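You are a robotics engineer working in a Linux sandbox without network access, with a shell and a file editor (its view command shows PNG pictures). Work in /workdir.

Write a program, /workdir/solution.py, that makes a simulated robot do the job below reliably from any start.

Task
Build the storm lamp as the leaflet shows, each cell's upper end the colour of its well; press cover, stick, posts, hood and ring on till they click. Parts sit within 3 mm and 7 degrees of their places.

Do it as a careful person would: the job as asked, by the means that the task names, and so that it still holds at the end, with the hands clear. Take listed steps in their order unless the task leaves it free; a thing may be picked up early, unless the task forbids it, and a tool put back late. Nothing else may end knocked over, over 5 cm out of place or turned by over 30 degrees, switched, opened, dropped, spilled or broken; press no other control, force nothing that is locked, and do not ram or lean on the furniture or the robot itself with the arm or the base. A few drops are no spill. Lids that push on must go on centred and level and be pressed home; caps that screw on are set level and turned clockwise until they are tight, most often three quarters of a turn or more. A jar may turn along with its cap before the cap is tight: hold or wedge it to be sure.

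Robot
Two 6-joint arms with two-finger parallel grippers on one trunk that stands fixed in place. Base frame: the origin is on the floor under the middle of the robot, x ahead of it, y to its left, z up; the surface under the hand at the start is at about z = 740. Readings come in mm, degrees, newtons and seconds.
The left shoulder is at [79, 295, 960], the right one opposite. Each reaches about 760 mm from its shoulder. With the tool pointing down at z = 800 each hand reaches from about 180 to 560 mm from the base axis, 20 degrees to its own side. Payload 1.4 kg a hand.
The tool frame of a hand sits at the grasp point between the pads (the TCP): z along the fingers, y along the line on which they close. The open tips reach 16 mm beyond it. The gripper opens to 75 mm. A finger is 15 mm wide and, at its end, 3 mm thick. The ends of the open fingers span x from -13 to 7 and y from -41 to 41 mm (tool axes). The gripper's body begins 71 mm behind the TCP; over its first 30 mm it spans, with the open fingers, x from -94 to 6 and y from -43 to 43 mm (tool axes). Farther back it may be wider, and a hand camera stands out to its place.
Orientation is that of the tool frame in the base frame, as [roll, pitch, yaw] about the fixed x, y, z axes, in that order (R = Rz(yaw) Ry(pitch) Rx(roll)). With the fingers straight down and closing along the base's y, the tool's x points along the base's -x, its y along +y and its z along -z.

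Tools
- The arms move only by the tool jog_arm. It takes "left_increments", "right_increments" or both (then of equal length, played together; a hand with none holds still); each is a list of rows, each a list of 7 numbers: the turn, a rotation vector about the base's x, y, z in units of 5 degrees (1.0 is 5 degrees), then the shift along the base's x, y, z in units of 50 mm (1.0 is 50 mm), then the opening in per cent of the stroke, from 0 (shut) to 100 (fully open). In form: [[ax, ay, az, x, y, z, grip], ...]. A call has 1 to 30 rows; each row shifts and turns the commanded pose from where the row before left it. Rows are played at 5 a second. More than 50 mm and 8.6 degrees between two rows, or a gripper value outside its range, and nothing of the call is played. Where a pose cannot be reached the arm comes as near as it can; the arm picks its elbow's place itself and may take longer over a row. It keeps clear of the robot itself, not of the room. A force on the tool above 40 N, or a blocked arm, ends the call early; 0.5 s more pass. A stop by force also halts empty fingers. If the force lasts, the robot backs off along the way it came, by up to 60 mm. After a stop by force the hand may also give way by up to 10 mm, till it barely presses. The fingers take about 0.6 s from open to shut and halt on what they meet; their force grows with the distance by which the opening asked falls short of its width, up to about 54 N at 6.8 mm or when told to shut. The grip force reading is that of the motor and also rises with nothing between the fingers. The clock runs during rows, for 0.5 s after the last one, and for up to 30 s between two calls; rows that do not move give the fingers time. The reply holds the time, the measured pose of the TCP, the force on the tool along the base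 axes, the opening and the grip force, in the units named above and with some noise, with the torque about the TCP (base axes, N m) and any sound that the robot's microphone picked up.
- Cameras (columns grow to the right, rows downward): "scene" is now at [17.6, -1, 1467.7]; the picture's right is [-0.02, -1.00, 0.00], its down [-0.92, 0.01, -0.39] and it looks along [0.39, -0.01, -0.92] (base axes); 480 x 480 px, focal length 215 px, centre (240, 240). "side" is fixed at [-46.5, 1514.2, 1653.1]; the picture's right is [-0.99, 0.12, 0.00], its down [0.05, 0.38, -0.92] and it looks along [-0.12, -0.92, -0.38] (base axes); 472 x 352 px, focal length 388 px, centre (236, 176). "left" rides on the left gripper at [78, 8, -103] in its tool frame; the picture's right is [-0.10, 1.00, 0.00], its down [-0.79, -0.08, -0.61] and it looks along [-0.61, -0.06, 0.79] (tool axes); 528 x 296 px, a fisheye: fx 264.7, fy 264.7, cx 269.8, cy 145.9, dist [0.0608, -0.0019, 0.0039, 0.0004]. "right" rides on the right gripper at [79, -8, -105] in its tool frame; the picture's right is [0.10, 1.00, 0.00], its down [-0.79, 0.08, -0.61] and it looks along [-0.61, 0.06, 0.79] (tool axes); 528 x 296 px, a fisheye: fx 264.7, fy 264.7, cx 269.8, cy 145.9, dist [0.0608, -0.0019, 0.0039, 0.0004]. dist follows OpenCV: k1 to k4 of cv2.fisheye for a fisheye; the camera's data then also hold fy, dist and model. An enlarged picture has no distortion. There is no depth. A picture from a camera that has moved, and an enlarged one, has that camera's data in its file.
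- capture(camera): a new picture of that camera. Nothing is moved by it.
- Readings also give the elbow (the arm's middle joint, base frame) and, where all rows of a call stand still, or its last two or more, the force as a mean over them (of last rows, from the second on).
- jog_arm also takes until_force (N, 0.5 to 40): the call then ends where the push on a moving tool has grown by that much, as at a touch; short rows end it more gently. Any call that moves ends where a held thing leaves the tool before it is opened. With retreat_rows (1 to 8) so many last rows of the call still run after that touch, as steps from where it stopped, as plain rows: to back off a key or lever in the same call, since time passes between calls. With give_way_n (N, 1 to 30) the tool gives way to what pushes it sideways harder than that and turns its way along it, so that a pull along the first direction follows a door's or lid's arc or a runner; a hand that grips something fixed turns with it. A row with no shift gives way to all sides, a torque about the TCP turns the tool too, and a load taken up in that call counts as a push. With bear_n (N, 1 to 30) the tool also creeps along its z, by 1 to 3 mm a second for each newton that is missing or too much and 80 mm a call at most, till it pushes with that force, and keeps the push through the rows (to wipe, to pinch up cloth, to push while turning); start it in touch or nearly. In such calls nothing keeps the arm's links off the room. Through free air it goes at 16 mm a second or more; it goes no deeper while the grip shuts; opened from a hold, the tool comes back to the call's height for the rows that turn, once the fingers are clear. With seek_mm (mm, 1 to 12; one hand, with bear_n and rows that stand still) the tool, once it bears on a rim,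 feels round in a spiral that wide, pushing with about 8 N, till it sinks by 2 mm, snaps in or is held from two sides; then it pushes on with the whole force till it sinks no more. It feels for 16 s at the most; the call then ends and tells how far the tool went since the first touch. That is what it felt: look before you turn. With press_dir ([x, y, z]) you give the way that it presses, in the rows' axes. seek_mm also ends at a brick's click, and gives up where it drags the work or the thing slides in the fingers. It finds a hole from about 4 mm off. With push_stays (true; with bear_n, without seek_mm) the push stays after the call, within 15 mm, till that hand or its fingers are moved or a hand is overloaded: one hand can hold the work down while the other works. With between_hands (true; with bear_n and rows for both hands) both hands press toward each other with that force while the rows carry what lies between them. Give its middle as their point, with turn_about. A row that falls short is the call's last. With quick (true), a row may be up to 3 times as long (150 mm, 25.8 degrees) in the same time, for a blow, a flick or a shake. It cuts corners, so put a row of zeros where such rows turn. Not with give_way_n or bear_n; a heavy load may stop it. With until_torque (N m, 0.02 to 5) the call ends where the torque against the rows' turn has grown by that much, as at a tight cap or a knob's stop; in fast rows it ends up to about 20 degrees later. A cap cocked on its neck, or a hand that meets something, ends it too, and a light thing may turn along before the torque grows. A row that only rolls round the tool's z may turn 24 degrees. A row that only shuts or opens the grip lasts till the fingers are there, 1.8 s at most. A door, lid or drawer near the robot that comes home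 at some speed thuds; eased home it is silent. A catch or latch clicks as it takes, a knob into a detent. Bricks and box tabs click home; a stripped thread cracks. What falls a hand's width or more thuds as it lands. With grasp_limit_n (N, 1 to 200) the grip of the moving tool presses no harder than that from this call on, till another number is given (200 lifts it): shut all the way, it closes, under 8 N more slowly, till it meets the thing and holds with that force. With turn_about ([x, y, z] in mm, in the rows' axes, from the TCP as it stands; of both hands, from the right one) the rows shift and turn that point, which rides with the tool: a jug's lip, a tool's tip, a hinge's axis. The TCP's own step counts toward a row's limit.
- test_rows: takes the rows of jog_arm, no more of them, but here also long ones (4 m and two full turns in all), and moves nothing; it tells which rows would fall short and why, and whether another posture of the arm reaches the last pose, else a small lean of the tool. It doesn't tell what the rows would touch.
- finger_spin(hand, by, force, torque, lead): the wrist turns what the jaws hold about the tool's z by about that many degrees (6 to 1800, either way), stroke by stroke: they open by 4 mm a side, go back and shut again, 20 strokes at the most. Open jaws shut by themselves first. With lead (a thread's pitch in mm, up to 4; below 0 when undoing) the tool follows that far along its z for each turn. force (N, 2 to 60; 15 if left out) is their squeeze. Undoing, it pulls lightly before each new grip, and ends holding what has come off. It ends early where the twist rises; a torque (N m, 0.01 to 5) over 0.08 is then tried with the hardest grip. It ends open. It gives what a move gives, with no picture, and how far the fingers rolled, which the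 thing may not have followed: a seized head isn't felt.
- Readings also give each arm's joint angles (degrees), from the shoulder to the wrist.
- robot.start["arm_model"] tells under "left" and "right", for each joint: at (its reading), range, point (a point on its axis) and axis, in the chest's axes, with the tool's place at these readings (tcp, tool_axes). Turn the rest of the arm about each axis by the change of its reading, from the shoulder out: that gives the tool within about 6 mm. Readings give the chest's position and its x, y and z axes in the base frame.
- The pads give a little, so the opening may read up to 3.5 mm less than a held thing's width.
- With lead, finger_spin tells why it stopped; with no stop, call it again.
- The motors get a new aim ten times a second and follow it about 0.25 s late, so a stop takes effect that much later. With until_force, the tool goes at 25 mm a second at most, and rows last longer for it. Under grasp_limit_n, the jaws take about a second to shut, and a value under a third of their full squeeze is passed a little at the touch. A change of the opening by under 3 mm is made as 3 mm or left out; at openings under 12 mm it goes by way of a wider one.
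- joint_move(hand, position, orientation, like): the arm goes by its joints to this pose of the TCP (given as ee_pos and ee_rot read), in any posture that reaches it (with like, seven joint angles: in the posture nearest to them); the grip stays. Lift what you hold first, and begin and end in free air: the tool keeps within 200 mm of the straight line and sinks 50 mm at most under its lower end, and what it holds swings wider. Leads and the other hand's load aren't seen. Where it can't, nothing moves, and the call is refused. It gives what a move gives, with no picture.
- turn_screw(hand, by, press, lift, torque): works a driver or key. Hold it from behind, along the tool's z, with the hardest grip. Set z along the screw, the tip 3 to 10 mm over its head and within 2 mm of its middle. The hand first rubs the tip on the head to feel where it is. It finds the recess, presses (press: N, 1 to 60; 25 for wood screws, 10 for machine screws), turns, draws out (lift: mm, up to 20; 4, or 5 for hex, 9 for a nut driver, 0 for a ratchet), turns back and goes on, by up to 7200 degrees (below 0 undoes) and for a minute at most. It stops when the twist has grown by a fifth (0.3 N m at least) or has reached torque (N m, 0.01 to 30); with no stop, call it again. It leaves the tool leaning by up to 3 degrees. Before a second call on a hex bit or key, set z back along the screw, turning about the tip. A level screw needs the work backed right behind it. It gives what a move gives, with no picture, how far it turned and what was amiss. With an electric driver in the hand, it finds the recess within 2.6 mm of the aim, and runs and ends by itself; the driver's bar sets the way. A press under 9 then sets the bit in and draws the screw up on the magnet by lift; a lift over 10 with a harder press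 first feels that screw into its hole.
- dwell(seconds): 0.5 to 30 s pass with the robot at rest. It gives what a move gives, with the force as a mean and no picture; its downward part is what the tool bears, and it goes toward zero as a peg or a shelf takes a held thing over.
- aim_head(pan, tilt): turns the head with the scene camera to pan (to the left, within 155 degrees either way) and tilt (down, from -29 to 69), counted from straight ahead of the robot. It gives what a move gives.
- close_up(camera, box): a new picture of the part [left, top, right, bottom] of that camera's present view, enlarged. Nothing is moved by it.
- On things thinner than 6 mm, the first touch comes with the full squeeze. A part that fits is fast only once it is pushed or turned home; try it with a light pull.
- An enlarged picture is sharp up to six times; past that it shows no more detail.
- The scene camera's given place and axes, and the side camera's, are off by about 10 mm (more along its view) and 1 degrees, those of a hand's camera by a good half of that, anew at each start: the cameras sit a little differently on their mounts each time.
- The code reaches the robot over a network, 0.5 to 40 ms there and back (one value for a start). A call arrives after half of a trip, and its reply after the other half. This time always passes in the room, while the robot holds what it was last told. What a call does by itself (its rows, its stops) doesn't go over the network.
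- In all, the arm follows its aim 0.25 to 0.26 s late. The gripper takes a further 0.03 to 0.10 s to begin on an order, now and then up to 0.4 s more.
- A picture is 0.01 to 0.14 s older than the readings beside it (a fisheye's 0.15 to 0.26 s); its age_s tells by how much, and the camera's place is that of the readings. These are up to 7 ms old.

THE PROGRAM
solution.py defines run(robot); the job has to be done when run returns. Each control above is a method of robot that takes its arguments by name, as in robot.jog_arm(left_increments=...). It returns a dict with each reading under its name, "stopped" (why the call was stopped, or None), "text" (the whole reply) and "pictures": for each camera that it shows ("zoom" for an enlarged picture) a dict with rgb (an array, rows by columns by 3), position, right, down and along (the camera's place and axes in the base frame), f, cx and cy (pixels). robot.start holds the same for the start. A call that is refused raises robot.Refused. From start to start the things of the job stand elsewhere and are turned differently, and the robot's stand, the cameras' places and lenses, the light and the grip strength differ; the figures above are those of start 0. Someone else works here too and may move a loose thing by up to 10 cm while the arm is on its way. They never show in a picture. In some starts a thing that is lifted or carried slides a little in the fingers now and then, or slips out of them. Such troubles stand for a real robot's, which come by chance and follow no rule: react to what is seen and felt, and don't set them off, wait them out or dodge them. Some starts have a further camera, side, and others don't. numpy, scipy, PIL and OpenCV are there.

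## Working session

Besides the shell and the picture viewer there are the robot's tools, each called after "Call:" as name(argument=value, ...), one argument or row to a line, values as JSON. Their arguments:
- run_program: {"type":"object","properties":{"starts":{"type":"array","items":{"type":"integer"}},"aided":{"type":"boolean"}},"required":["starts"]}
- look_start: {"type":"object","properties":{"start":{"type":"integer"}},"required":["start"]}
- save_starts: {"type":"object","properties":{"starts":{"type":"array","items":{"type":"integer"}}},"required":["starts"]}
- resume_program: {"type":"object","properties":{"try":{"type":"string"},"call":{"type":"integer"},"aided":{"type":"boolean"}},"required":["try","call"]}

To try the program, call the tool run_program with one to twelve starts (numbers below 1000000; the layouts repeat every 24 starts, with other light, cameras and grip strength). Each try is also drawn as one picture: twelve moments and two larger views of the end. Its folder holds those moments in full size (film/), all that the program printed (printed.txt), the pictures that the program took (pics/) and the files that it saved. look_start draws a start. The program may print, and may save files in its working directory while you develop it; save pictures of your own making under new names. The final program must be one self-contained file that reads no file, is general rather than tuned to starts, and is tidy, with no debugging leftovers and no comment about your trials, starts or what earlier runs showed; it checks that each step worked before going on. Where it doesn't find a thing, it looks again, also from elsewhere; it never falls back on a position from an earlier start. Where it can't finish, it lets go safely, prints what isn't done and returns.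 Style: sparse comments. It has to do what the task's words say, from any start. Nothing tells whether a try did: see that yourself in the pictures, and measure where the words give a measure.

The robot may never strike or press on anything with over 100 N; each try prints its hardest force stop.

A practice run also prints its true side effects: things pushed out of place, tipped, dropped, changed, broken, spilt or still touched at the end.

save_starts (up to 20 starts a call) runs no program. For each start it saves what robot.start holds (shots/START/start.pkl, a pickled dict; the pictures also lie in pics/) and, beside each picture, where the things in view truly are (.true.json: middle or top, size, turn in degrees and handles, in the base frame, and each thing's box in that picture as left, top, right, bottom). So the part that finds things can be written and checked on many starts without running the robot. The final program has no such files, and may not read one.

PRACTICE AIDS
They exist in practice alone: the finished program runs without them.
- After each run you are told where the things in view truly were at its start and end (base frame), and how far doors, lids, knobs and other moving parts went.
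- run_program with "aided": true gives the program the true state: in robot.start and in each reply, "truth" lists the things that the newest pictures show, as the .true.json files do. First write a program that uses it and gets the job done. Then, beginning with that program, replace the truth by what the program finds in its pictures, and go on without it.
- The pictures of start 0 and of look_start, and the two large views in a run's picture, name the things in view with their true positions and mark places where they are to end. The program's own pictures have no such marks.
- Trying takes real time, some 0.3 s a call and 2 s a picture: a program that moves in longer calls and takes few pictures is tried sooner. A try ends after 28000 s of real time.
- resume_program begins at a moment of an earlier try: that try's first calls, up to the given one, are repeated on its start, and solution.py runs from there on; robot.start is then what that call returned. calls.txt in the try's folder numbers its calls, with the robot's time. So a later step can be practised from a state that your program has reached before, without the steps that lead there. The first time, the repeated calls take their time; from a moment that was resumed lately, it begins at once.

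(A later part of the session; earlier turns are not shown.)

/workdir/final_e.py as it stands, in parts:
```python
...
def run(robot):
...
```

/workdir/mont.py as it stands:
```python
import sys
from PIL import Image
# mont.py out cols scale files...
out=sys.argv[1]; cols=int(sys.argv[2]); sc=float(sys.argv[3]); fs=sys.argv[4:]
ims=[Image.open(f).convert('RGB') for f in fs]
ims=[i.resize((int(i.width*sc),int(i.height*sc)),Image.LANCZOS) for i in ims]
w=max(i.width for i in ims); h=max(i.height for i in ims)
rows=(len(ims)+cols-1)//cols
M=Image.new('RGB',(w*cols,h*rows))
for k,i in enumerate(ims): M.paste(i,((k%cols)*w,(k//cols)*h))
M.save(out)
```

Call:
run_program(
  starts=[98,99,100,101,102,103,104,105,106,107,108,109],
)

```text
start 98: the program ran to its end; ended at 1338 s after 851 calls; force stops 0; side effects: none; picture: runs/059_start98/film.png
truly, at the start (base frame, mm): lamp base middle [290.0, 1.0, 757.0], turned 1.0 degrees; lamp cell middle [222.0, 307.0, 765.0], turned -135.0 degrees; lamp cell middle [317.0, 296.0, 765.0], turned 71.0 degrees; lamp cell middle [223.0, 123.0, 770.0], turned 92.0 degrees; lamp cell middle [288.0, 125.0, 770.0], turned 92.0 degrees; reflector middle [224.0, -344.0, 753.0], turned 79.0 degrees; clear globe middle [416.0, -261.0, 784.0], turned -140.0 degrees; cell cover middle [230.0, -156.0, 770.0], turned -114.0 degrees; light stick middle [421.0, 209.0, 781.0], turned -88.0 degrees; guard post middle [356.0, 207.0, 798.0], turned -88.0 degrees; guard post middle [358.0, 127.0, 798.0], turned -88.0 degrees; lamp hood middle [371.0, -145.0, 756.0], turned 11.0 degrees; carrying ring middle [396.0, 43.0, 748.0], turned -86.0 degrees; lamp parts board middle [322.0, 166.0, 749.0], turned -88.0 degrees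; storm lamp leaflet middle [574.0, 2.0, 873.0], turned -90.0 degrees; cross divider middle [314.0, 485.0, 782.0], turned -90.0 degrees
truly, at the end (base frame, mm): lamp base middle [290.0, 1.0, 757.0], turned 1.0 degrees; lamp cell middle [308.0, 20.0, 771.0], turned 167.0 degrees; lamp cell middle [272.0, -18.0, 771.0], turned -63.0 degrees; lamp cell middle [309.0, -17.0, 771.0], turned 32.0 degrees; lamp cell middle [271.0, 19.0, 771.0], turned 92.0 degrees; clear globe middle [290.0, 2.0, 851.0], turned -78.0 degrees; cell cover middle [290.0, 1.0, 796.0], turned 1.0 degrees; light stick middle [290.0, 1.0, 850.0], turned -26.0 degrees; guard post middle [250.0, 1.0, 856.0], turned -74.0 degrees; guard post middle [329.0, 2.0, 856.0], turned -58.0 degrees; lamp hood middle [290.0, 1.0, 912.0], turned 2.0 degrees; carrying ring middle [290.0, 1.0, 949.0], turned 1.0 degrees; short mould wall middle [370.0, 485.0, 771.0], turned -90.0 degrees; skimming bowl leaflet middle [576.0, -435.0, 873.0], turned 90.0 degrees; cross divider middle [314.0, 485.0, 782.0], turned -90.0 degrees; short mould wall middle [428.0, 485.0, 771.0], turned -90.0 degrees
The lamp is built.

start 99: the program ran to its end; ended at 1203 s after 764 calls; force stops 0; side effects: none; picture: runs/059_start99/film.png
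truly, at the start (base frame, mm): lamp base middle [276.0, -161.0, 757.0], turned -75.0 degrees; lamp cell middle [330.0, 100.0, 770.0], turned -12.0 degrees; lamp cell middle [398.0, 214.0, 765.0], turned -144.0 degrees; lamp cell middle [265.0, 20.0, 770.0], turned 90.0 degrees; lamp cell middle [330.0, 20.0, 770.0], turned 90.0 degrees; reflector middle [441.0, -73.0, 753.0], turned 115.0 degrees; clear globe middle [431.0, -352.0, 784.0], turned -113.0 degrees; cell cover middle [292.0, -368.0, 770.0], turned -61.0 degrees; light stick middle [465.0, 100.0, 781.0], turned -90.0 degrees; guard post middle [400.0, 100.0, 798.0], turned -90.0 degrees; guard post middle [400.0, 20.0, 798.0], turned -90.0 degrees; lamp hood middle [424.0, -205.0, 756.0], turned -110.0 degrees; carrying ring middle [246.0, 188.0, 748.0], turned -36.0 degrees; cross divider middle [260.0, 385.0, 782.0], turned -90.0 degrees; cross divider middle [312.0, 385.0, 782.0], turned -90.0 degrees; cross divider middle [364.0, 385.0, 782.0], turned -90.0 degrees
truly, at the end (base frame, mm): lamp base middle [274.0, -161.0, 757.0], turned -75.0 degrees; lamp cell middle [298.0, -174.0, 771.0], turned -109.0 degrees; lamp cell middle [252.0, -148.0, 771.0], turned 155.0 degrees; lamp cell middle [261.0, -184.0, 771.0], turned 75.0 degrees; reflector middle [274.0, -161.0, 819.0], turned 115.0 degrees; clear globe middle [275.0, -160.0, 851.0], turned -69.0 degrees; cell cover middle [275.0, -161.0, 796.0], turned -75.0 degrees; light stick middle [275.0, -161.0, 850.0], turned 122.0 degrees; guard post middle [265.0, -123.0, 856.0], turned -136.0 degrees; guard post middle [285.0, -199.0, 856.0], turned 149.0 degrees; lamp hood middle [275.0, -161.0, 912.0], turned -75.0 degrees; carrying ring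 middle [275.0, -161.0, 949.0], turned -76.0 degrees; cross divider middle [364.0, 385.0, 782.0], turned -90.0 degrees; short mould wall middle [420.0, 385.0, 771.0], turned -90.0 degrees; cross divider middle [312.0, 385.0, 782.0], turned -90.0 degrees; short mould wall middle [478.0, 385.0, 771.0], turned -90.0 degrees
The lamp is built.

start 100: the program ran to its end; ended at 1228 s after 797 calls; force stops 0; side effects: none; picture: runs/059_start100/film.png
truly, at the start (base frame, mm): lamp base middle [300.0, -9.0, 757.0], turned 87.0 degrees; lamp cell middle [244.0, 262.0, 765.0], turned 164.0 degrees; lamp cell middle [437.0, -13.0, 765.0], turned 91.0 degrees; lamp cell middle [226.0, 89.0, 770.0], turned 90.0 degrees; lamp cell middle [291.0, 90.0, 770.0], turned 90.0 degrees; reflector middle [337.0, -311.0, 753.0], turned 179.0 degrees; clear globe middle [413.0, -326.0, 784.0], turned -76.0 degrees; cell cover middle [211.0, -152.0, 770.0], turned -131.0 degrees; light stick middle [426.0, 170.0, 781.0], turned -90.0 degrees; guard post middle [361.0, 170.0, 798.0], turned -90.0 degrees; guard post middle [361.0, 90.0, 798.0], turned -90.0 degrees; lamp hood middle [390.0, -143.0, 756.0], turned -37.0 degrees; carrying ring middle [357.0, 265.0, 748.0], turned -55.0 degrees; lamp parts board middle [326.0, 130.0, 749.0], turned -90.0 degrees; short mould wall middle [370.0, 485.0, 771.0], turned -90.0 degrees; cross divider middle [314.0, 485.0, 782.0], turned -90.0 degrees
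truly, at the end (base frame, mm): lamp base middle [298.0, -10.0, 757.0], turned 87.0 degrees; lamp cell middle [279.0, 10.0, 771.0], turned 102.0 degrees; lamp cell middle [315.0, -29.0, 771.0], turned 72.0 degrees; lamp cell middle [317.0, 8.0, 771.0], turned 132.0 degrees; lamp cell middle [278.0, -27.0, 771.0], turned 87.0 degrees; reflector middle [297.0, -10.0, 819.0], turned -109.0 degrees; clear globe middle [297.0, -10.0, 851.0], turned -17.0 degrees; cell cover middle [297.0, -10.0, 796.0], turned 88.0 degrees; light stick middle [297.0, -9.0, 850.0], turned -123.0 degrees; guard post middle [296.0, -49.0, 856.0], turned -152.0 degrees; guard post middle [299.0, 30.0, 856.0], turned -153.0 degrees; lamp hood middle [297.0, -10.0, 912.0], turned -93.0 degrees; carrying ring middle [297.0, -10.0, 949.0], turned -93.0 degrees; skimming bowl leaflet middle [576.0, -435.0, 873.0], turned 90.0 degrees; short mould wall middle [370.0, 485.0, 771.0], turned -90.0 degrees; cross divider middle [314.0, 485.0, 782.0], turned -90.0 degrees
The lamp is built.

start 101: the program ran to its end; ended at 1229 s after 802 calls; force stops 0; side effects: none; picture: runs/059_start101/film.png
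truly, at the start (base frame, mm): lamp base middle [501.0, -60.0, 757.0], turned -87.0 degrees; lamp cell middle [371.0, -30.0, 765.0], turned -120.0 degrees; lamp cell middle [511.0, 301.0, 765.0], turned -34.0 degrees; lamp cell middle [363.0, 66.0, 770.0], turned 87.0 degrees; lamp cell middle [428.0, 62.0, 770.0], turned 87.0 degrees; reflector middle [461.0, -384.0, 753.0], turned -162.0 degrees; clear globe middle [586.0, -309.0, 784.0], turned 178.0 degrees; cell cover middle [372.0, -223.0, 770.0], turned -109.0 degrees; light stick middle [567.0, 134.0, 781.0], turned -93.0 degrees; guard post middle [502.0, 138.0, 798.0], turned -93.0 degrees; guard post middle [498.0, 58.0, 798.0], turned -93.0 degrees; lamp hood middle [540.0, -195.0, 756.0], turned -40.0 degrees; carrying ring middle [416.0, 250.0, 748.0], turned -53.0 degrees; lamp parts board middle [465.0, 100.0, 749.0], turned -93.0 degrees; cross divider middle [360.0, 435.0, 782.0], turned -90.0 degrees; cross divider middle [412.0, 435.0, 782.0], turned -90.0 degrees
truly, at the end (base frame, mm): lamp base middle [498.0, -62.0, 757.0], turned -87.0 degrees; lamp cell middle [479.0, -45.0, 771.0], turned -162.0 degrees; lamp cell middle [519.0, -79.0, 771.0], turned -89.0 degrees; lamp cell middle [516.0, -42.0, 771.0], turned 73.0 degrees; lamp cell middle [482.0, -82.0, 771.0], turned 74.0 degrees; reflector middle [499.0, -62.0, 819.0], turned -54.0 degrees; clear globe middle [499.0, -62.0, 851.0], turned -149.0 degrees; cell cover middle [499.0, -62.0, 796.0], turned -87.0 degrees; light stick middle [499.0, -62.0, 850.0], turned -117.0 degrees; guard post middle [497.0, -22.0, 856.0], turned -147.0 degrees; guard post middle [501.0, -101.0, 856.0], turned -42.0 degrees; lamp hood middle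 [499.0, -62.0, 912.0], turned -87.0 degrees; carrying ring middle [499.0, -62.0, 949.0], turned -87.0 degrees; cross divider middle [360.0, 435.0, 782.0], turned -90.0 degrees; cross divider middle [412.0, 435.0, 782.0], turned -90.0 degrees; cross divider middle [464.0, 435.0, 782.0], turned -90.0 degrees
The lamp is built.

start 102: the program ran to its end; ended at 1296 s after 827 calls; force stops 0; side effects: none; picture: runs/059_start102/film.png
truly, at the start (base frame, mm): lamp base middle [389.0, -110.0, 757.0], turned -90.0 degrees; lamp cell middle [304.0, -52.0, 765.0], turned -26.0 degrees; lamp cell middle [469.0, -38.0, 765.0], turned 81.0 degrees; lamp cell middle [265.0, 20.0, 770.0], turned 90.0 degrees; lamp cell middle [330.0, 20.0, 770.0], turned 90.0 degrees; reflector middle [411.0, -377.0, 753.0], turned -168.0 degrees; clear globe middle [406.0, -469.0, 784.0], turned -4.0 degrees; cell cover middle [273.0, -260.0, 770.0], turned -115.0 degrees; light stick middle [465.0, 100.0, 781.0], turned -90.0 degrees; guard post middle [400.0, 100.0, 798.0], turned -90.0 degrees; guard post middle [400.0, 20.0, 798.0], turned -90.0 degrees; lamp hood middle [424.0, -264.0, 756.0], turned 19.0 degrees; carrying ring middle [325.0, 188.0, 748.0], turned -144.0 degrees; lamp parts board middle [365.0, 60.0, 749.0], turned -90.0 degrees; storm lamp leaflet middle [624.0, -98.0, 873.0], turned -90.0 degrees; cross divider middle [260.0, 385.0, 782.0], turned -90.0 degrees
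truly, at the end (base frame, mm): lamp base middle [386.0, -110.0, 757.0], turned -89.0 degrees; lamp cell middle [368.0, -92.0, 771.0], turned -41.0 degrees; lamp cell middle [406.0, -128.0, 771.0], turned 7.0 degrees; lamp cell middle [368.0, -129.0, 771.0], turned 62.0 degrees; lamp cell middle [405.0, -91.0, 771.0], turned 146.0 degrees; reflector middle [387.0, -111.0, 819.0], turned -152.0 degrees; clear globe middle [386.0, -111.0, 851.0], turned 57.0 degrees; cell cover middle [386.0, -110.0, 796.0], turned -89.0 degrees; light stick middle [386.0, -110.0, 850.0], turned -148.0 degrees; guard post middle [386.0, -71.0, 856.0], turned -134.0 degrees; guard post middle [387.0, -150.0, 856.0], turned -44.0 degrees; lamp hood middle [386.0, -110.0, 912.0], turned 91.0 degrees; carrying ring middle [386.0, -110.0, 949.0], turned -89.0 degrees; cross divider middle [364.0, 385.0, 782.0], turned -90.0 degrees; cross divider middle [312.0, 385.0, 782.0], turned -90.0 degrees; short mould wall middle [420.0, 385.0, 771.0], turned -90.0 degrees
The lamp is built.

start 103: the program ran to its end; ended at 1140 s after 731 calls; force stops 0; side effects: none; picture: runs/059_start103/film.png
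truly, at the start (base frame, mm): lamp base middle [427.0, -65.0, 757.0], turned -92.0 degrees; lamp cell middle [469.0, 273.0, 765.0], turned -24.0 degrees; lamp cell middle [342.0, -101.0, 765.0], turned 79.0 degrees; lamp cell middle [236.0, 51.0, 770.0], turned 91.0 degrees; lamp cell middle [301.0, 52.0, 770.0], turned 91.0 degrees; reflector middle [298.0, -356.0, 753.0], turned -171.0 degrees; clear globe middle [408.0, -347.0, 784.0], turned 159.0 degrees; cell cover middle [293.0, -203.0, 770.0], turned -134.0 degrees; light stick middle [435.0, 133.0, 781.0], turned -89.0 degrees; guard post middle [370.0, 132.0, 798.0], turned -89.0 degrees; guard post middle [371.0, 52.0, 798.0], turned -89.0 degrees; lamp hood middle [440.0, -195.0, 756.0], turned -40.0 degrees; carrying ring middle [360.0, 247.0, 748.0], turned 167.0 degrees; lamp parts board middle [335.0, 92.0, 749.0], turned -89.0 degrees; cross divider middle [364.0, 435.0, 782.0], turned -90.0 degrees; cross divider middle [312.0, 435.0, 782.0], turned -90.0 degrees
truly, at the end (base frame, mm): lamp base middle [422.0, -61.0, 757.0], turned -87.0 degrees; lamp cell middle [441.0, -79.0, 771.0], turned -96.0 degrees; lamp cell middle [403.0, -43.0, 771.0], turned 83.0 degrees; lamp cell middle [440.0, -41.0, 771.0], turned -176.0 degrees; lamp cell middle [404.0, -80.0, 771.0], turned 63.0 degrees; clear globe middle [422.0, -61.0, 851.0], turned -153.0 degrees; cell cover middle [422.0, -61.0, 796.0], turned -87.0 degrees; light stick middle [423.0, -61.0, 850.0], turned -87.0 degrees; guard post middle [421.0, -21.0, 856.0], turned -148.0 degrees; guard post middle [424.0, -100.0, 856.0], turned -43.0 degrees; lamp hood middle [422.0, -61.0, 912.0], turned -87.0 degrees; carrying ring middle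 [422.0, -61.0, 949.0], turned -88.0 degrees; cross divider middle [364.0, 435.0, 782.0], turned -90.0 degrees; short mould wall middle [420.0, 435.0, 771.0], turned -90.0 degrees; cross divider middle [312.0, 435.0, 782.0], turned -90.0 degrees; short mould wall middle [478.0, 435.0, 771.0], turned -90.0 degrees
The lamp is built.

start 104: the program ran to its end; ended at 1090 s after 690 calls; force stops 0; side effects: none; picture: runs/059_start104/film.png
truly, at the start (base frame, mm): lamp base middle [349.0, -55.0, 757.0], turned 176.0 degrees; lamp cell middle [401.0, 261.0, 765.0], turned -57.0 degrees; lamp cell middle [455.0, 208.0, 765.0], turned 90.0 degrees; lamp cell middle [265.0, 70.0, 770.0], turned 90.0 degrees; lamp cell middle [330.0, 70.0, 770.0], turned 90.0 degrees; reflector middle [314.0, -363.0, 753.0], turned -173.0 degrees; clear globe middle [408.0, -423.0, 784.0], turned 17.0 degrees; cell cover middle [286.0, -204.0, 770.0], turned -125.0 degrees; light stick middle [465.0, 150.0, 781.0], turned -90.0 degrees; guard post middle [400.0, 150.0, 798.0], turned -90.0 degrees; guard post middle [400.0, 70.0, 798.0], turned -90.0 degrees; lamp hood middle [436.0, -197.0, 756.0], turned -41.0 degrees; carrying ring middle [474.0, 16.0, 748.0], turned -97.0 degrees; cross divider middle [260.0, 435.0, 782.0], turned -90.0 degrees; cross divider middle [312.0, 435.0, 782.0], turned -90.0 degrees; cross divider middle [364.0, 435.0, 782.0], turned -90.0 degrees
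truly, at the end (base frame, mm): lamp base middle [347.0, -53.0, 757.0], turned 175.0 degrees; lamp cell middle [327.0, -70.0, 771.0], turned -47.0 degrees; lamp cell middle [367.0, -37.0, 771.0], turned 39.0 degrees; lamp cell middle [363.0, -74.0, 771.0], turned 84.0 degrees; lamp cell middle [330.0, -33.0, 771.0], turned 69.0 degrees; clear globe middle [347.0, -55.0, 851.0], turned 71.0 degrees; cell cover middle [347.0, -54.0, 796.0], turned 175.0 degrees; light stick middle [347.0, -54.0, 850.0], turned -35.0 degrees; guard post middle [386.0, -57.0, 856.0], turned -65.0 degrees; guard post middle [307.0, -51.0, 856.0], turned -65.0 degrees; lamp hood middle [347.0, -54.0, 912.0], turned -5.0 degrees; carrying ring middle [347.0, -54.0, 949.0], turned -5.0 degrees; cross divider middle [364.0, 435.0, 782.0], turned -90.0 degrees; short mould wall middle [420.0, 435.0, 771.0], turned -90.0 degrees; cross divider middle [312.0, 435.0, 782.0], turned -90.0 degrees; short mould wall middle [478.0, 435.0, 771.0], turned -90.0 degrees
The lamp is built.

start 105: the program ran to its end; ended at 1202 s after 779 calls; force stops 0; side effects: none; picture: runs/059_start105/film.png
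truly, at the start (base frame, mm): lamp base middle [310.0, -8.0, 757.0], turned -96.0 degrees; lamp cell middle [333.0, 270.0, 765.0], turned -30.0 degrees; lamp cell middle [408.0, 319.0, 765.0], turned 157.0 degrees; lamp cell middle [184.0, 115.0, 770.0], turned 91.0 degrees; lamp cell middle [249.0, 116.0, 770.0], turned 91.0 degrees; reflector middle [416.0, -347.0, 753.0], turned 59.0 degrees; clear globe middle [420.0, -250.0, 784.0], turned -90.0 degrees; cell cover middle [295.0, -316.0, 770.0], turned 129.0 degrees; light stick middle [382.0, 199.0, 781.0], turned -89.0 degrees; guard post middle [318.0, 197.0, 798.0], turned -89.0 degrees; guard post middle [319.0, 117.0, 798.0], turned -89.0 degrees; lamp hood middle [369.0, -144.0, 756.0], turned -33.0 degrees; carrying ring middle [405.0, 41.0, 748.0], turned 29.0 degrees; lamp parts board middle [283.0, 157.0, 749.0], turned -89.0 degrees; storm lamp leaflet middle [574.0, 2.0, 873.0], turned -90.0 degrees; cross divider middle [314.0, 485.0, 782.0], turned -90.0 degrees
truly, at the end (base frame, mm): lamp base middle [309.0, -11.0, 757.0], turned -98.0 degrees; lamp cell middle [326.0, -32.0, 771.0], turned -83.0 degrees; lamp cell middle [331.0, 5.0, 771.0], turned 67.0 degrees; lamp cell middle [289.0, -27.0, 771.0], turned 84.0 degrees; clear globe middle [310.0, -11.0, 851.0], turned -38.0 degrees; cell cover middle [310.0, -11.0, 796.0], turned -98.0 degrees; light stick middle [310.0, -11.0, 850.0], turned -99.0 degrees; guard post middle [316.0, 28.0, 856.0], turned -174.0 degrees; guard post middle [304.0, -50.0, 856.0], turned -158.0 degrees; lamp hood middle [310.0, -11.0, 912.0], turned -98.0 degrees; carrying ring middle [310.0, -11.0, 949.0], turned -98.0 degrees; short mould wall middle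 [370.0, 485.0, 771.0], turned -90.0 degrees; cross divider middle [314.0, 485.0, 782.0], turned -90.0 degrees; short mould wall middle [428.0, 485.0, 771.0], turned -90.0 degrees; picnic box leaflet middle [576.0, 439.0, 873.0], turned 90.0 degrees; skimming bowl leaflet middle [576.0, -435.0, 873.0], turned 90.0 degrees
The lamp is built.

start 106: the program ran to its end; ended at 1312 s after 834 calls; force stops 0; side effects: none; picture: runs/059_start106/film.png
truly, at the start (base frame, mm): lamp base middle [421.0, -94.0, 757.0], turned -74.0 degrees; lamp cell middle [303.0, 153.0, 765.0], turned -131.0 degrees; lamp cell middle [232.0, 213.0, 765.0], turned -97.0 degrees; lamp cell middle [265.0, 20.0, 770.0], turned 90.0 degrees; lamp cell middle [330.0, 20.0, 770.0], turned 90.0 degrees; reflector middle [446.0, -378.0, 753.0], turned -117.0 degrees; clear globe middle [270.0, -454.0, 784.0], turned 98.0 degrees; cell cover middle [263.0, -264.0, 770.0], turned 23.0 degrees; light stick middle [465.0, 100.0, 781.0], turned -90.0 degrees; guard post middle [400.0, 100.0, 798.0], turned -90.0 degrees; guard post middle [400.0, 20.0, 798.0], turned -90.0 degrees; lamp hood middle [455.0, -229.0, 756.0], turned -179.0 degrees; carrying ring middle [468.0, 189.0, 748.0], turned -32.0 degrees; lamp parts board middle [365.0, 60.0, 749.0], turned -90.0 degrees; storm lamp leaflet middle [624.0, -98.0, 873.0], turned -90.0 degrees; cross divider middle [260.0, 385.0, 782.0], turned -90.0 degrees
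truly, at the end (base frame, mm): lamp base middle [419.0, -96.0, 757.0], turned -73.0 degrees; lamp cell middle [398.0, -84.0, 771.0], turned -146.0 degrees; lamp cell middle [444.0, -108.0, 771.0], turned 178.0 degrees; lamp cell middle [408.0, -120.0, 771.0], turned 61.0 degrees; lamp cell middle [433.0, -73.0, 771.0], turned 62.0 degrees; reflector middle [420.0, -96.0, 819.0], turned -111.0 degrees; clear globe middle [419.0, -96.0, 851.0], turned -155.0 degrees; cell cover middle [420.0, -96.0, 796.0], turned -73.0 degrees; light stick middle [420.0, -96.0, 850.0], turned -28.0 degrees; guard post middle [409.0, -58.0, 856.0], turned -28.0 degrees; guard post middle [432.0, -134.0, 856.0], turned 152.0 degrees; lamp hood middle [420.0, -96.0, 912.0], turned -73.0 degrees; carrying ring middle [420.0, -96.0, 949.0], turned -73.0 degrees; cross divider middle [364.0, 385.0, 782.0], turned -90.0 degrees; short mould wall middle [420.0, 385.0, 771.0], turned -90.0 degrees; cross divider middle [312.0, 385.0, 782.0], turned -90.0 degrees
The lamp is built.

start 107: the program ran to its end; ended at 1310 s after 826 calls; force stops 0; side effects: none; picture: runs/059_start107/film.png
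truly, at the start (base frame, mm): lamp base middle [358.0, -52.0, 757.0], turned -96.0 degrees; lamp cell middle [272.0, 261.0, 765.0], turned -11.0 degrees; lamp cell middle [365.0, 224.0, 765.0], turned -4.0 degrees; lamp cell middle [265.0, 70.0, 770.0], turned 90.0 degrees; lamp cell middle [330.0, 70.0, 770.0], turned 90.0 degrees; reflector middle [455.0, -347.0, 753.0], turned 146.0 degrees; clear globe middle [356.0, -361.0, 784.0], turned -103.0 degrees; cell cover middle [266.0, -185.0, 770.0], turned -136.0 degrees; light stick middle [465.0, 150.0, 781.0], turned -90.0 degrees; guard post middle [400.0, 150.0, 798.0], turned -90.0 degrees; guard post middle [400.0, 70.0, 798.0], turned -90.0 degrees; lamp hood middle [447.0, -189.0, 756.0], turned -88.0 degrees; carrying ring middle [469.0, -13.0, 748.0], turned 103.0 degrees; lamp parts board middle [365.0, 110.0, 749.0], turned -90.0 degrees; storm lamp leaflet middle [624.0, -48.0, 873.0], turned -90.0 degrees; cross divider middle [312.0, 435.0, 782.0], turned -90.0 degrees
truly, at the end (base frame, mm): lamp base middle [355.0, -52.0, 757.0], turned -96.0 degrees; lamp cell middle [373.0, -72.0, 771.0], turned 58.0 degrees; lamp cell middle [340.0, -32.0, 771.0], turned -115.0 degrees; lamp cell middle [377.0, -36.0, 771.0], turned 69.0 degrees; lamp cell middle [335.0, -68.0, 771.0], turned 70.0 degrees; reflector middle [356.0, -52.0, 819.0], turned -130.0 degrees; clear globe middle [355.0, -51.0, 851.0], turned -50.0 degrees; cell cover middle [356.0, -52.0, 796.0], turned -97.0 degrees; light stick middle [356.0, -52.0, 850.0], turned -156.0 degrees; guard post middle [361.0, -13.0, 856.0], turned -156.0 degrees; guard post middle [351.0, -91.0, 856.0], turned -156.0 degrees; lamp hood middle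 [356.0, -52.0, 912.0], turned -97.0 degrees; carrying ring middle [356.0, -52.0, 949.0], turned -97.0 degrees; cross divider middle [364.0, 435.0, 782.0], turned -90.0 degrees; short mould wall middle [420.0, 435.0, 771.0], turned -90.0 degrees; cross divider middle [312.0, 435.0, 782.0], turned -90.0 degrees
The lamp is built.

start 108: the program ran to its end; ended at 1467 s after 870 calls; force stops 1, the hardest at 40 N; side effects: none; picture: runs/059_start108/film.png
truly, at the start (base frame, mm): lamp base middle [434.0, -49.0, 757.0], turned -59.0 degrees; lamp cell middle [308.0, 239.0, 765.0], turned 48.0 degrees; lamp cell middle [336.0, 20.0, 765.0], turned 133.0 degrees; lamp cell middle [277.0, 87.0, 770.0], turned 92.0 degrees; lamp cell middle [342.0, 90.0, 770.0], turned 92.0 degrees; reflector middle [248.0, -323.0, 753.0], turned 168.0 degrees; clear globe middle [478.0, -296.0, 784.0], turned -88.0 degrees; cell cover middle [352.0, -429.0, 770.0], turned 172.0 degrees; light stick middle [474.0, 174.0, 781.0], turned -88.0 degrees; guard post middle [409.0, 172.0, 798.0], turned -88.0 degrees; guard post middle [412.0, 92.0, 798.0], turned -88.0 degrees; lamp hood middle [364.0, -199.0, 756.0], turned -74.0 degrees; carrying ring middle [263.0, -57.0, 748.0], turned 129.0 degrees; lamp parts board middle [375.0, 131.0, 749.0], turned -88.0 degrees; storm lamp leaflet middle [624.0, -48.0, 873.0], turned -90.0 degrees; cross divider middle [260.0, 435.0, 782.0], turned -90.0 degrees
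truly, at the end (base frame, mm): lamp base middle [433.0, -51.0, 757.0], turned -60.0 degrees; clear globe middle [433.0, -50.0, 851.0], turned -45.0 degrees; cell cover middle [433.0, -51.0, 796.0], turned -60.0 degrees; light stick middle [433.0, -51.0, 850.0], turned -76.0 degrees; guard post middle [409.0, 172.0, 798.0], turned -88.0 degrees; guard post middle [485.0, -68.0, 745.0], turned -7.0 degrees; lamp hood middle [364.0, -199.0, 756.0], turned -74.0 degrees; carrying ring middle [263.0, -57.0, 748.0], turned 129.0 degrees; cross divider middle [364.0, 435.0, 782.0], turned -90.0 degrees; short mould wall middle [420.0, 435.0, 771.0], turned -90.0 degrees; cross divider middle [312.0, 435.0, 782.0], turned -90.0 degrees; short mould wall middle [478.0, 435.0, 771.0], turned -90.0 degrees; cross divider middle [260.0, 435.0, 782.0], turned -90.0 degrees; short drying block middle [370.0, 435.0, 749.0], turned -90.0 degrees; picnic box leaflet middle [626.0, 389.0, 873.0], turned 90.0 degrees; skimming bowl leaflet middle [626.0, -485.0, 873.0], turned 90.0 degrees
Not done: the post is not home: the post is not where it should be. Not fitted: post, post, hood, ring.

start 109: the program ran to its end; ended at 1139 s after 728 calls; force stops 0; side effects: none; picture: runs/059_start109/film.png
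truly, at the start (base frame, mm): lamp base middle [402.0, -92.0, 757.0], turned -70.0 degrees; lamp cell middle [523.0, 184.0, 765.0], turned -13.0 degrees; lamp cell middle [391.0, 203.0, 765.0], turned 43.0 degrees; lamp cell middle [315.0, 20.0, 770.0], turned 90.0 degrees; lamp cell middle [380.0, 20.0, 770.0], turned 90.0 degrees; reflector middle [451.0, -365.0, 753.0], turned 131.0 degrees; clear globe middle [470.0, -464.0, 784.0], turned 63.0 degrees; cell cover middle [343.0, -234.0, 770.0], turned -135.0 degrees; light stick middle [515.0, 100.0, 781.0], turned -90.0 degrees; guard post middle [450.0, 100.0, 798.0], turned -90.0 degrees; guard post middle [450.0, 20.0, 798.0], turned -90.0 degrees; lamp hood middle [474.0, -218.0, 756.0], turned -4.0 degrees; carrying ring middle [527.0, -107.0, 748.0], turned 27.0 degrees; cross divider middle [310.0, 385.0, 782.0], turned -90.0 degrees; cross divider middle [362.0, 385.0, 782.0], turned -90.0 degrees; cross divider middle [414.0, 385.0, 782.0], turned -90.0 degrees
truly, at the end (base frame, mm): lamp base middle [401.0, -92.0, 757.0], turned -71.0 degrees; lamp cell middle [424.0, -103.0, 771.0], turned -22.0 degrees; lamp cell middle [377.0, -80.0, 771.0], turned -28.0 degrees; lamp cell middle [413.0, -68.0, 771.0], turned 64.0 degrees; lamp cell middle [390.0, -116.0, 771.0], turned 64.0 degrees; clear globe middle [401.0, -92.0, 851.0], turned 113.0 degrees; cell cover middle [401.0, -92.0, 796.0], turned -70.0 degrees; light stick middle [401.0, -92.0, 850.0], turned -131.0 degrees; guard post middle [388.0, -54.0, 856.0], turned -130.0 degrees; guard post middle [415.0, -129.0, 856.0], turned -10.0 degrees; lamp hood middle [401.0, -92.0, 912.0], turned -70.0 degrees; carrying ring middle [401.0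, -92.0, 949.0], turned 110.0 degrees; cross divider middle [362.0, 385.0, 782.0], turned -90.0 degrees; cross divider middle [414.0, 385.0, 782.0], turned -90.0 degrees; cross divider middle [310.0, 385.0, 782.0], turned -90.0 degrees; short mould wall middle [470.0, 385.0, 771.0], turned -90.0 degrees
The lamp is built.
```

```bash
cd /workdir; ls runs/059_start108 runs/059_start108/film; ls runs/059_start108/pics | wc -l; cat runs/059_start108/printed.txt; grep -v "jog_arm$\|close_up$\|test_rows$\|capture$" runs/059_start108/calls.txt | head
```

```text
runs/059_start108:
calls.txt
film
film.png
pics
printed.txt
solution.py

runs/059_start108/film:
00_0s.png
01_45s.png
02_105s.png
03_152s.png
04_247s.png
05_347s.png
06_536s.png
07_734s.png
08_906s.png
09_1061s.png
10_1312s.png
11_1467s.png
630
Not done: the post is not home: the post is not where it should be. Not fitted: post, post, hood, ring.
1 2.6 s dwell
```

View /workdir/runs/059_start108/film.png

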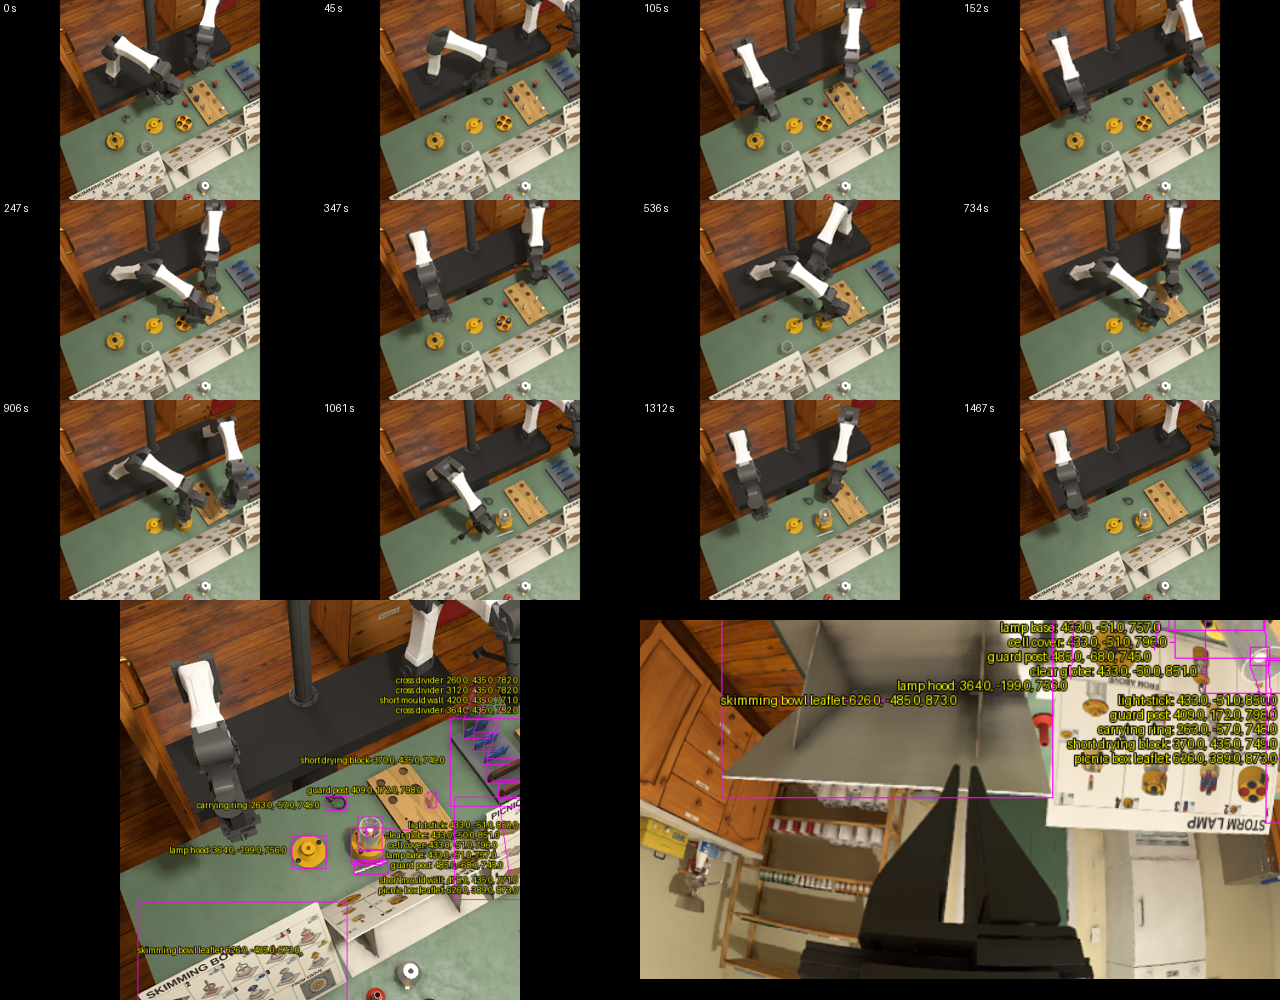

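```bash
cd /workdir/runs/059_start108 && awk '$2>830 && $2<1130' calls.txt | awk '{printf "%s:%s:%s ",$1,$2,substr($4,1,4)}'; echo; grep -c "close_up\|capture" calls.txt; ls pics | grep png | sort -n | tail -130 | tr '\n' ' '
```

```text
534:830.1:jog_ 535:831.8:jog_ 536:833.5:jog_ 537:835.7:jog_ 538:839.2:jog_ 539:839.2:clos 540:841.0:test 541:847.6:jog_ 542:854.1:jog_ 543:855.2:jog_ 544:855.3:test 545:859.2:jog_ 546:859.2:clos 547:859.4:clos 548:859.6:clos 549:861.7:jog_ 550:861.7:clos 551:861.9:clos 552:864.6:jog_ 553:864.6:clos 554:864.9:clos 555:866.7:jog_ 556:868.5:jog_ 557:870.2:jog_ 558:871.9:jog_ 559:873.6:jog_ 560:873.6:clos 561:873.8:clos 562:875.7:jog_ 563:877.4:jog_ 564:879.1:jog_ 565:880.9:jog_ 566:882.6:jog_ 567:882.6:clos 568:882.8:clos 569:884.7:jog_ 570:886.5:jog_ 571:888.2:jog_ 572:889.9:jog_ 573:889.9:clos 574:890.1:clos 575:892.0:jog_ 576:893.8:jog_ 577:895.5:jog_ 578:897.2:jog_ 579:898.9:jog_ 580:901.7:jog_ 581:901.7:clos 582:902.0:clos 583:905.9:jog_ 584:907.6:jog_ 585:907.6:clos 586:908.2:clos 587:910.1:jog_ 588:911.9:jog_ 589:913.6:jog_ 590:915.3:jog_ 591:917.2:jog_ 592:919.2:jog_ 593:921.3:jog_ 594:921.3:clos 595:922.2:clos 596:924.1:jog_ 597:927.6:jog_ 598:927.7:clos 599:928.1:clos 600:928.6:test 601:932.5:jog_ 602:932.6:test 603:935.5:jog_ 604:935.5:clos 605:936.0:test 606:940.7:jog_ 607:940.8:test 608:945.3:jog_ 609:945.3:clos 610:945.9:test 611:950.4:jog_ 612:950.5:test 613:955.4:jog_ 614:955.4:clos 615:956.0:test 616:960.9:jog_ 617:961.0:test 618:967.1:jog_ 619:967.1:clos 620:970.5:jog_ 621:970.6:test 622:976.5:jog_ 623:976.6:test 624:980.2:jog_ 625:980.2:clos 626:986.4:test 627:989.1:jog_ 628:989.1:clos 629:989.5:test 630:992.9:jog_ 631:993.0:test 632:997.7:jog_ 633:997.7:clos 634:998.0:test 635:1002.7:jog_ 636:1002.8:test 637:1007.0:jog_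 638:1007.0:clos 639:1007.2:test 640:1011.3:jog_ 641:1011.4:test 642:1016.3:jog_ 643:1016.3:clos 644:1016.4:test 645:1021.4:jog_ 646:1021.4:test 647:1025.3:jog_ 648:1025.4:clos 649:1029.8:jog_ 650:1029.9:test 651:1032.8:jog_ 652:1032.8:clos 653:1036.8:test 654:1039.7:jog_ 655:1039.7:clos 656:1039.9:test 657:1044.2:jog_ 658:1044.3:test 659:1049.6:jog_ 660:1049.6:clos 661:1049.9:test 662:1055.2:jog_ 663:1055.3:test 664:1061.0:jog_ 665:1061.0:clos 666:1061.3:test 667:1064.0:jog_ 668:1064.0:clos 669:1068.4:test 670:1070.9:jog_ 671:1070.9:clos 672:1075.4:jog_ 673:1079.6:jog_ 674:1083.8:jog_ 675:1083.9:test 676:1086.4:jog_ 677:1086.4:clos 678:1091.1:test 679:1093.6:jog_ 680:1093.6:clos 681:1093.9:test 682:1099.8:jog_ 683:1099.9:test 684:1106.3:jog_ 685:1106.3:clos 686:1106.6:test 687:1112.9:jog_ 688:1113.0:test 689:1118.0:jog_ 690:1118.0:clos 691:1122.7:test 692:1125.6:jog_ 693:1125.6:clos 694:1125.8:test 695:1129.7:jog_ 696:1129.8:test 
311
491_zoom.png 492_zoom.png 493_zoom.png 495_zoom.png 496_zoom.png 498_zoom.png 499_zoom.png 504_zoom.png 505_zoom.png 508_zoom.png 509_zoom.png 511_zoom.png 512_zoom.png 515_zoom.png 516_zoom.png 519_zoom.png 520_zoom.png 523_right.png 524_zoom.png 527_zoom.png 530_zoom.png 534_zoom.png 541_zoom.png 542_zoom.png 543_zoom.png 548_zoom.png 549_zoom.png 551_zoom.png 552_zoom.png 555_zoom.png 556_zoom.png 562_zoom.png 563_zoom.png 565_zoom.png 566_zoom.png 569_zoom.png 570_zoom.png 576_right.png 577_zoom.png 580_zoom.png 583_zoom.png 589_zoom.png 597_zoom.png 598_zoom.png 599_zoom.png 601_zoom.png 602_zoom.png 604_zoom.png 605_zoom.png 611_zoom.png 612_zoom.png 618_zoom.png 619_zoom.png 624_zoom.png 625_zoom.png 632_zoom.png 633_zoom.png 637_zoom.png 638_zoom.png 646_zoom.png 647_zoom.png 650_zoom.png 651_zoom.png 656_zoom.png 661_zoom.png 667_zoom.png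 672_zoom.png 678_zoom.png 681_zoom.png 686_zoom.png 692_zoom.png 697_zoom.png 702_zoom.png 706_zoom.png 709_zoom.png 714_zoom.png 720_zoom.png 723_zoom.png 726_zoom.png 732_zoom.png 735_zoom.png 740_zoom.png 746_zoom.png 749_zoom.png 754_zoom.png 759_zoom.png 762_zoom.png 765_zoom.png 770_zoom.png 776_zoom.png 781_zoom.png 784_zoom.png 789_zoom.png 794_zoom.png 797_zoom.png 800_zoom.png 805_zoom.png 809_zoom.png 812_zoom.png 815_zoom.png 818_zoom.png 821_zoom.png 824_zoom.png 827_zoom.png 830_zoom.png 833_zoom.png 838_zoom.png 843_zoom.png 849_zoom.png 852_zoom.png 855_zoom.png 860_zoom.png 865_zoom.png 869_zoom.png 872_zoom.png 875_zoom.png 879_zoom.png 882_zoom.png 883_zoom.png 887_zoom.png 890_zoom.png 893_zoom.png 896_zoom.png 899_zoom.png 902_zoom.png 905_zoom.png 912_zoom.png 917_zoom.png 920_zoom.png 923_zoom.png 
```

```bash
cd /workdir && cat > pm.py <<'E'
import sys,os,subprocess
d='runs/'+sys.argv[1]; a,b=int(sys.argv[2]),int(sys.argv[3])
calls=[int(l.split()[0]) for l in open(d+'/calls.txt') if l.split()[-1] in('close_up','capture')]
pics=sorted([f for f in os.listdir(d+'/pics') if f.endswith('png') and not f.startswith('000')],key=lambda f:int(f.split('_')[0]))
print(len(calls),len(pics))
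sel=[(c,p) for c,p in zip(calls,pics) if a<=c<=b]; print(sel)
subprocess.run(['python','mont.py','m.png',sys.argv[4],sys.argv[5]]+[d+'/pics/'+p for _,p in sel])
E
python pm.py 059_start108 546 604 5 0.6
```

```text
311 311
[(546, '597_zoom.png'), (547, '598_zoom.png'), (548, '599_zoom.png'), (550, '601_zoom.png'), (551, '602_zoom.png'), (553, '604_zoom.png'), (554, '605_zoom.png'), (560, '611_zoom.png'), (561, '612_zoom.png'), (567, '618_zoom.png'), (568, '619_zoom.png'), (573, '624_zoom.png'), (574, '625_zoom.png'), (581, '632_zoom.png'), (582, '633_zoom.png'), (585, '637_zoom.png'), (586, '638_zoom.png'), (594, '646_zoom.png'), (595, '647_zoom.png'), (598, '650_zoom.png'), (599, '651_zoom.png'), (604, '656_zoom.png')]
```

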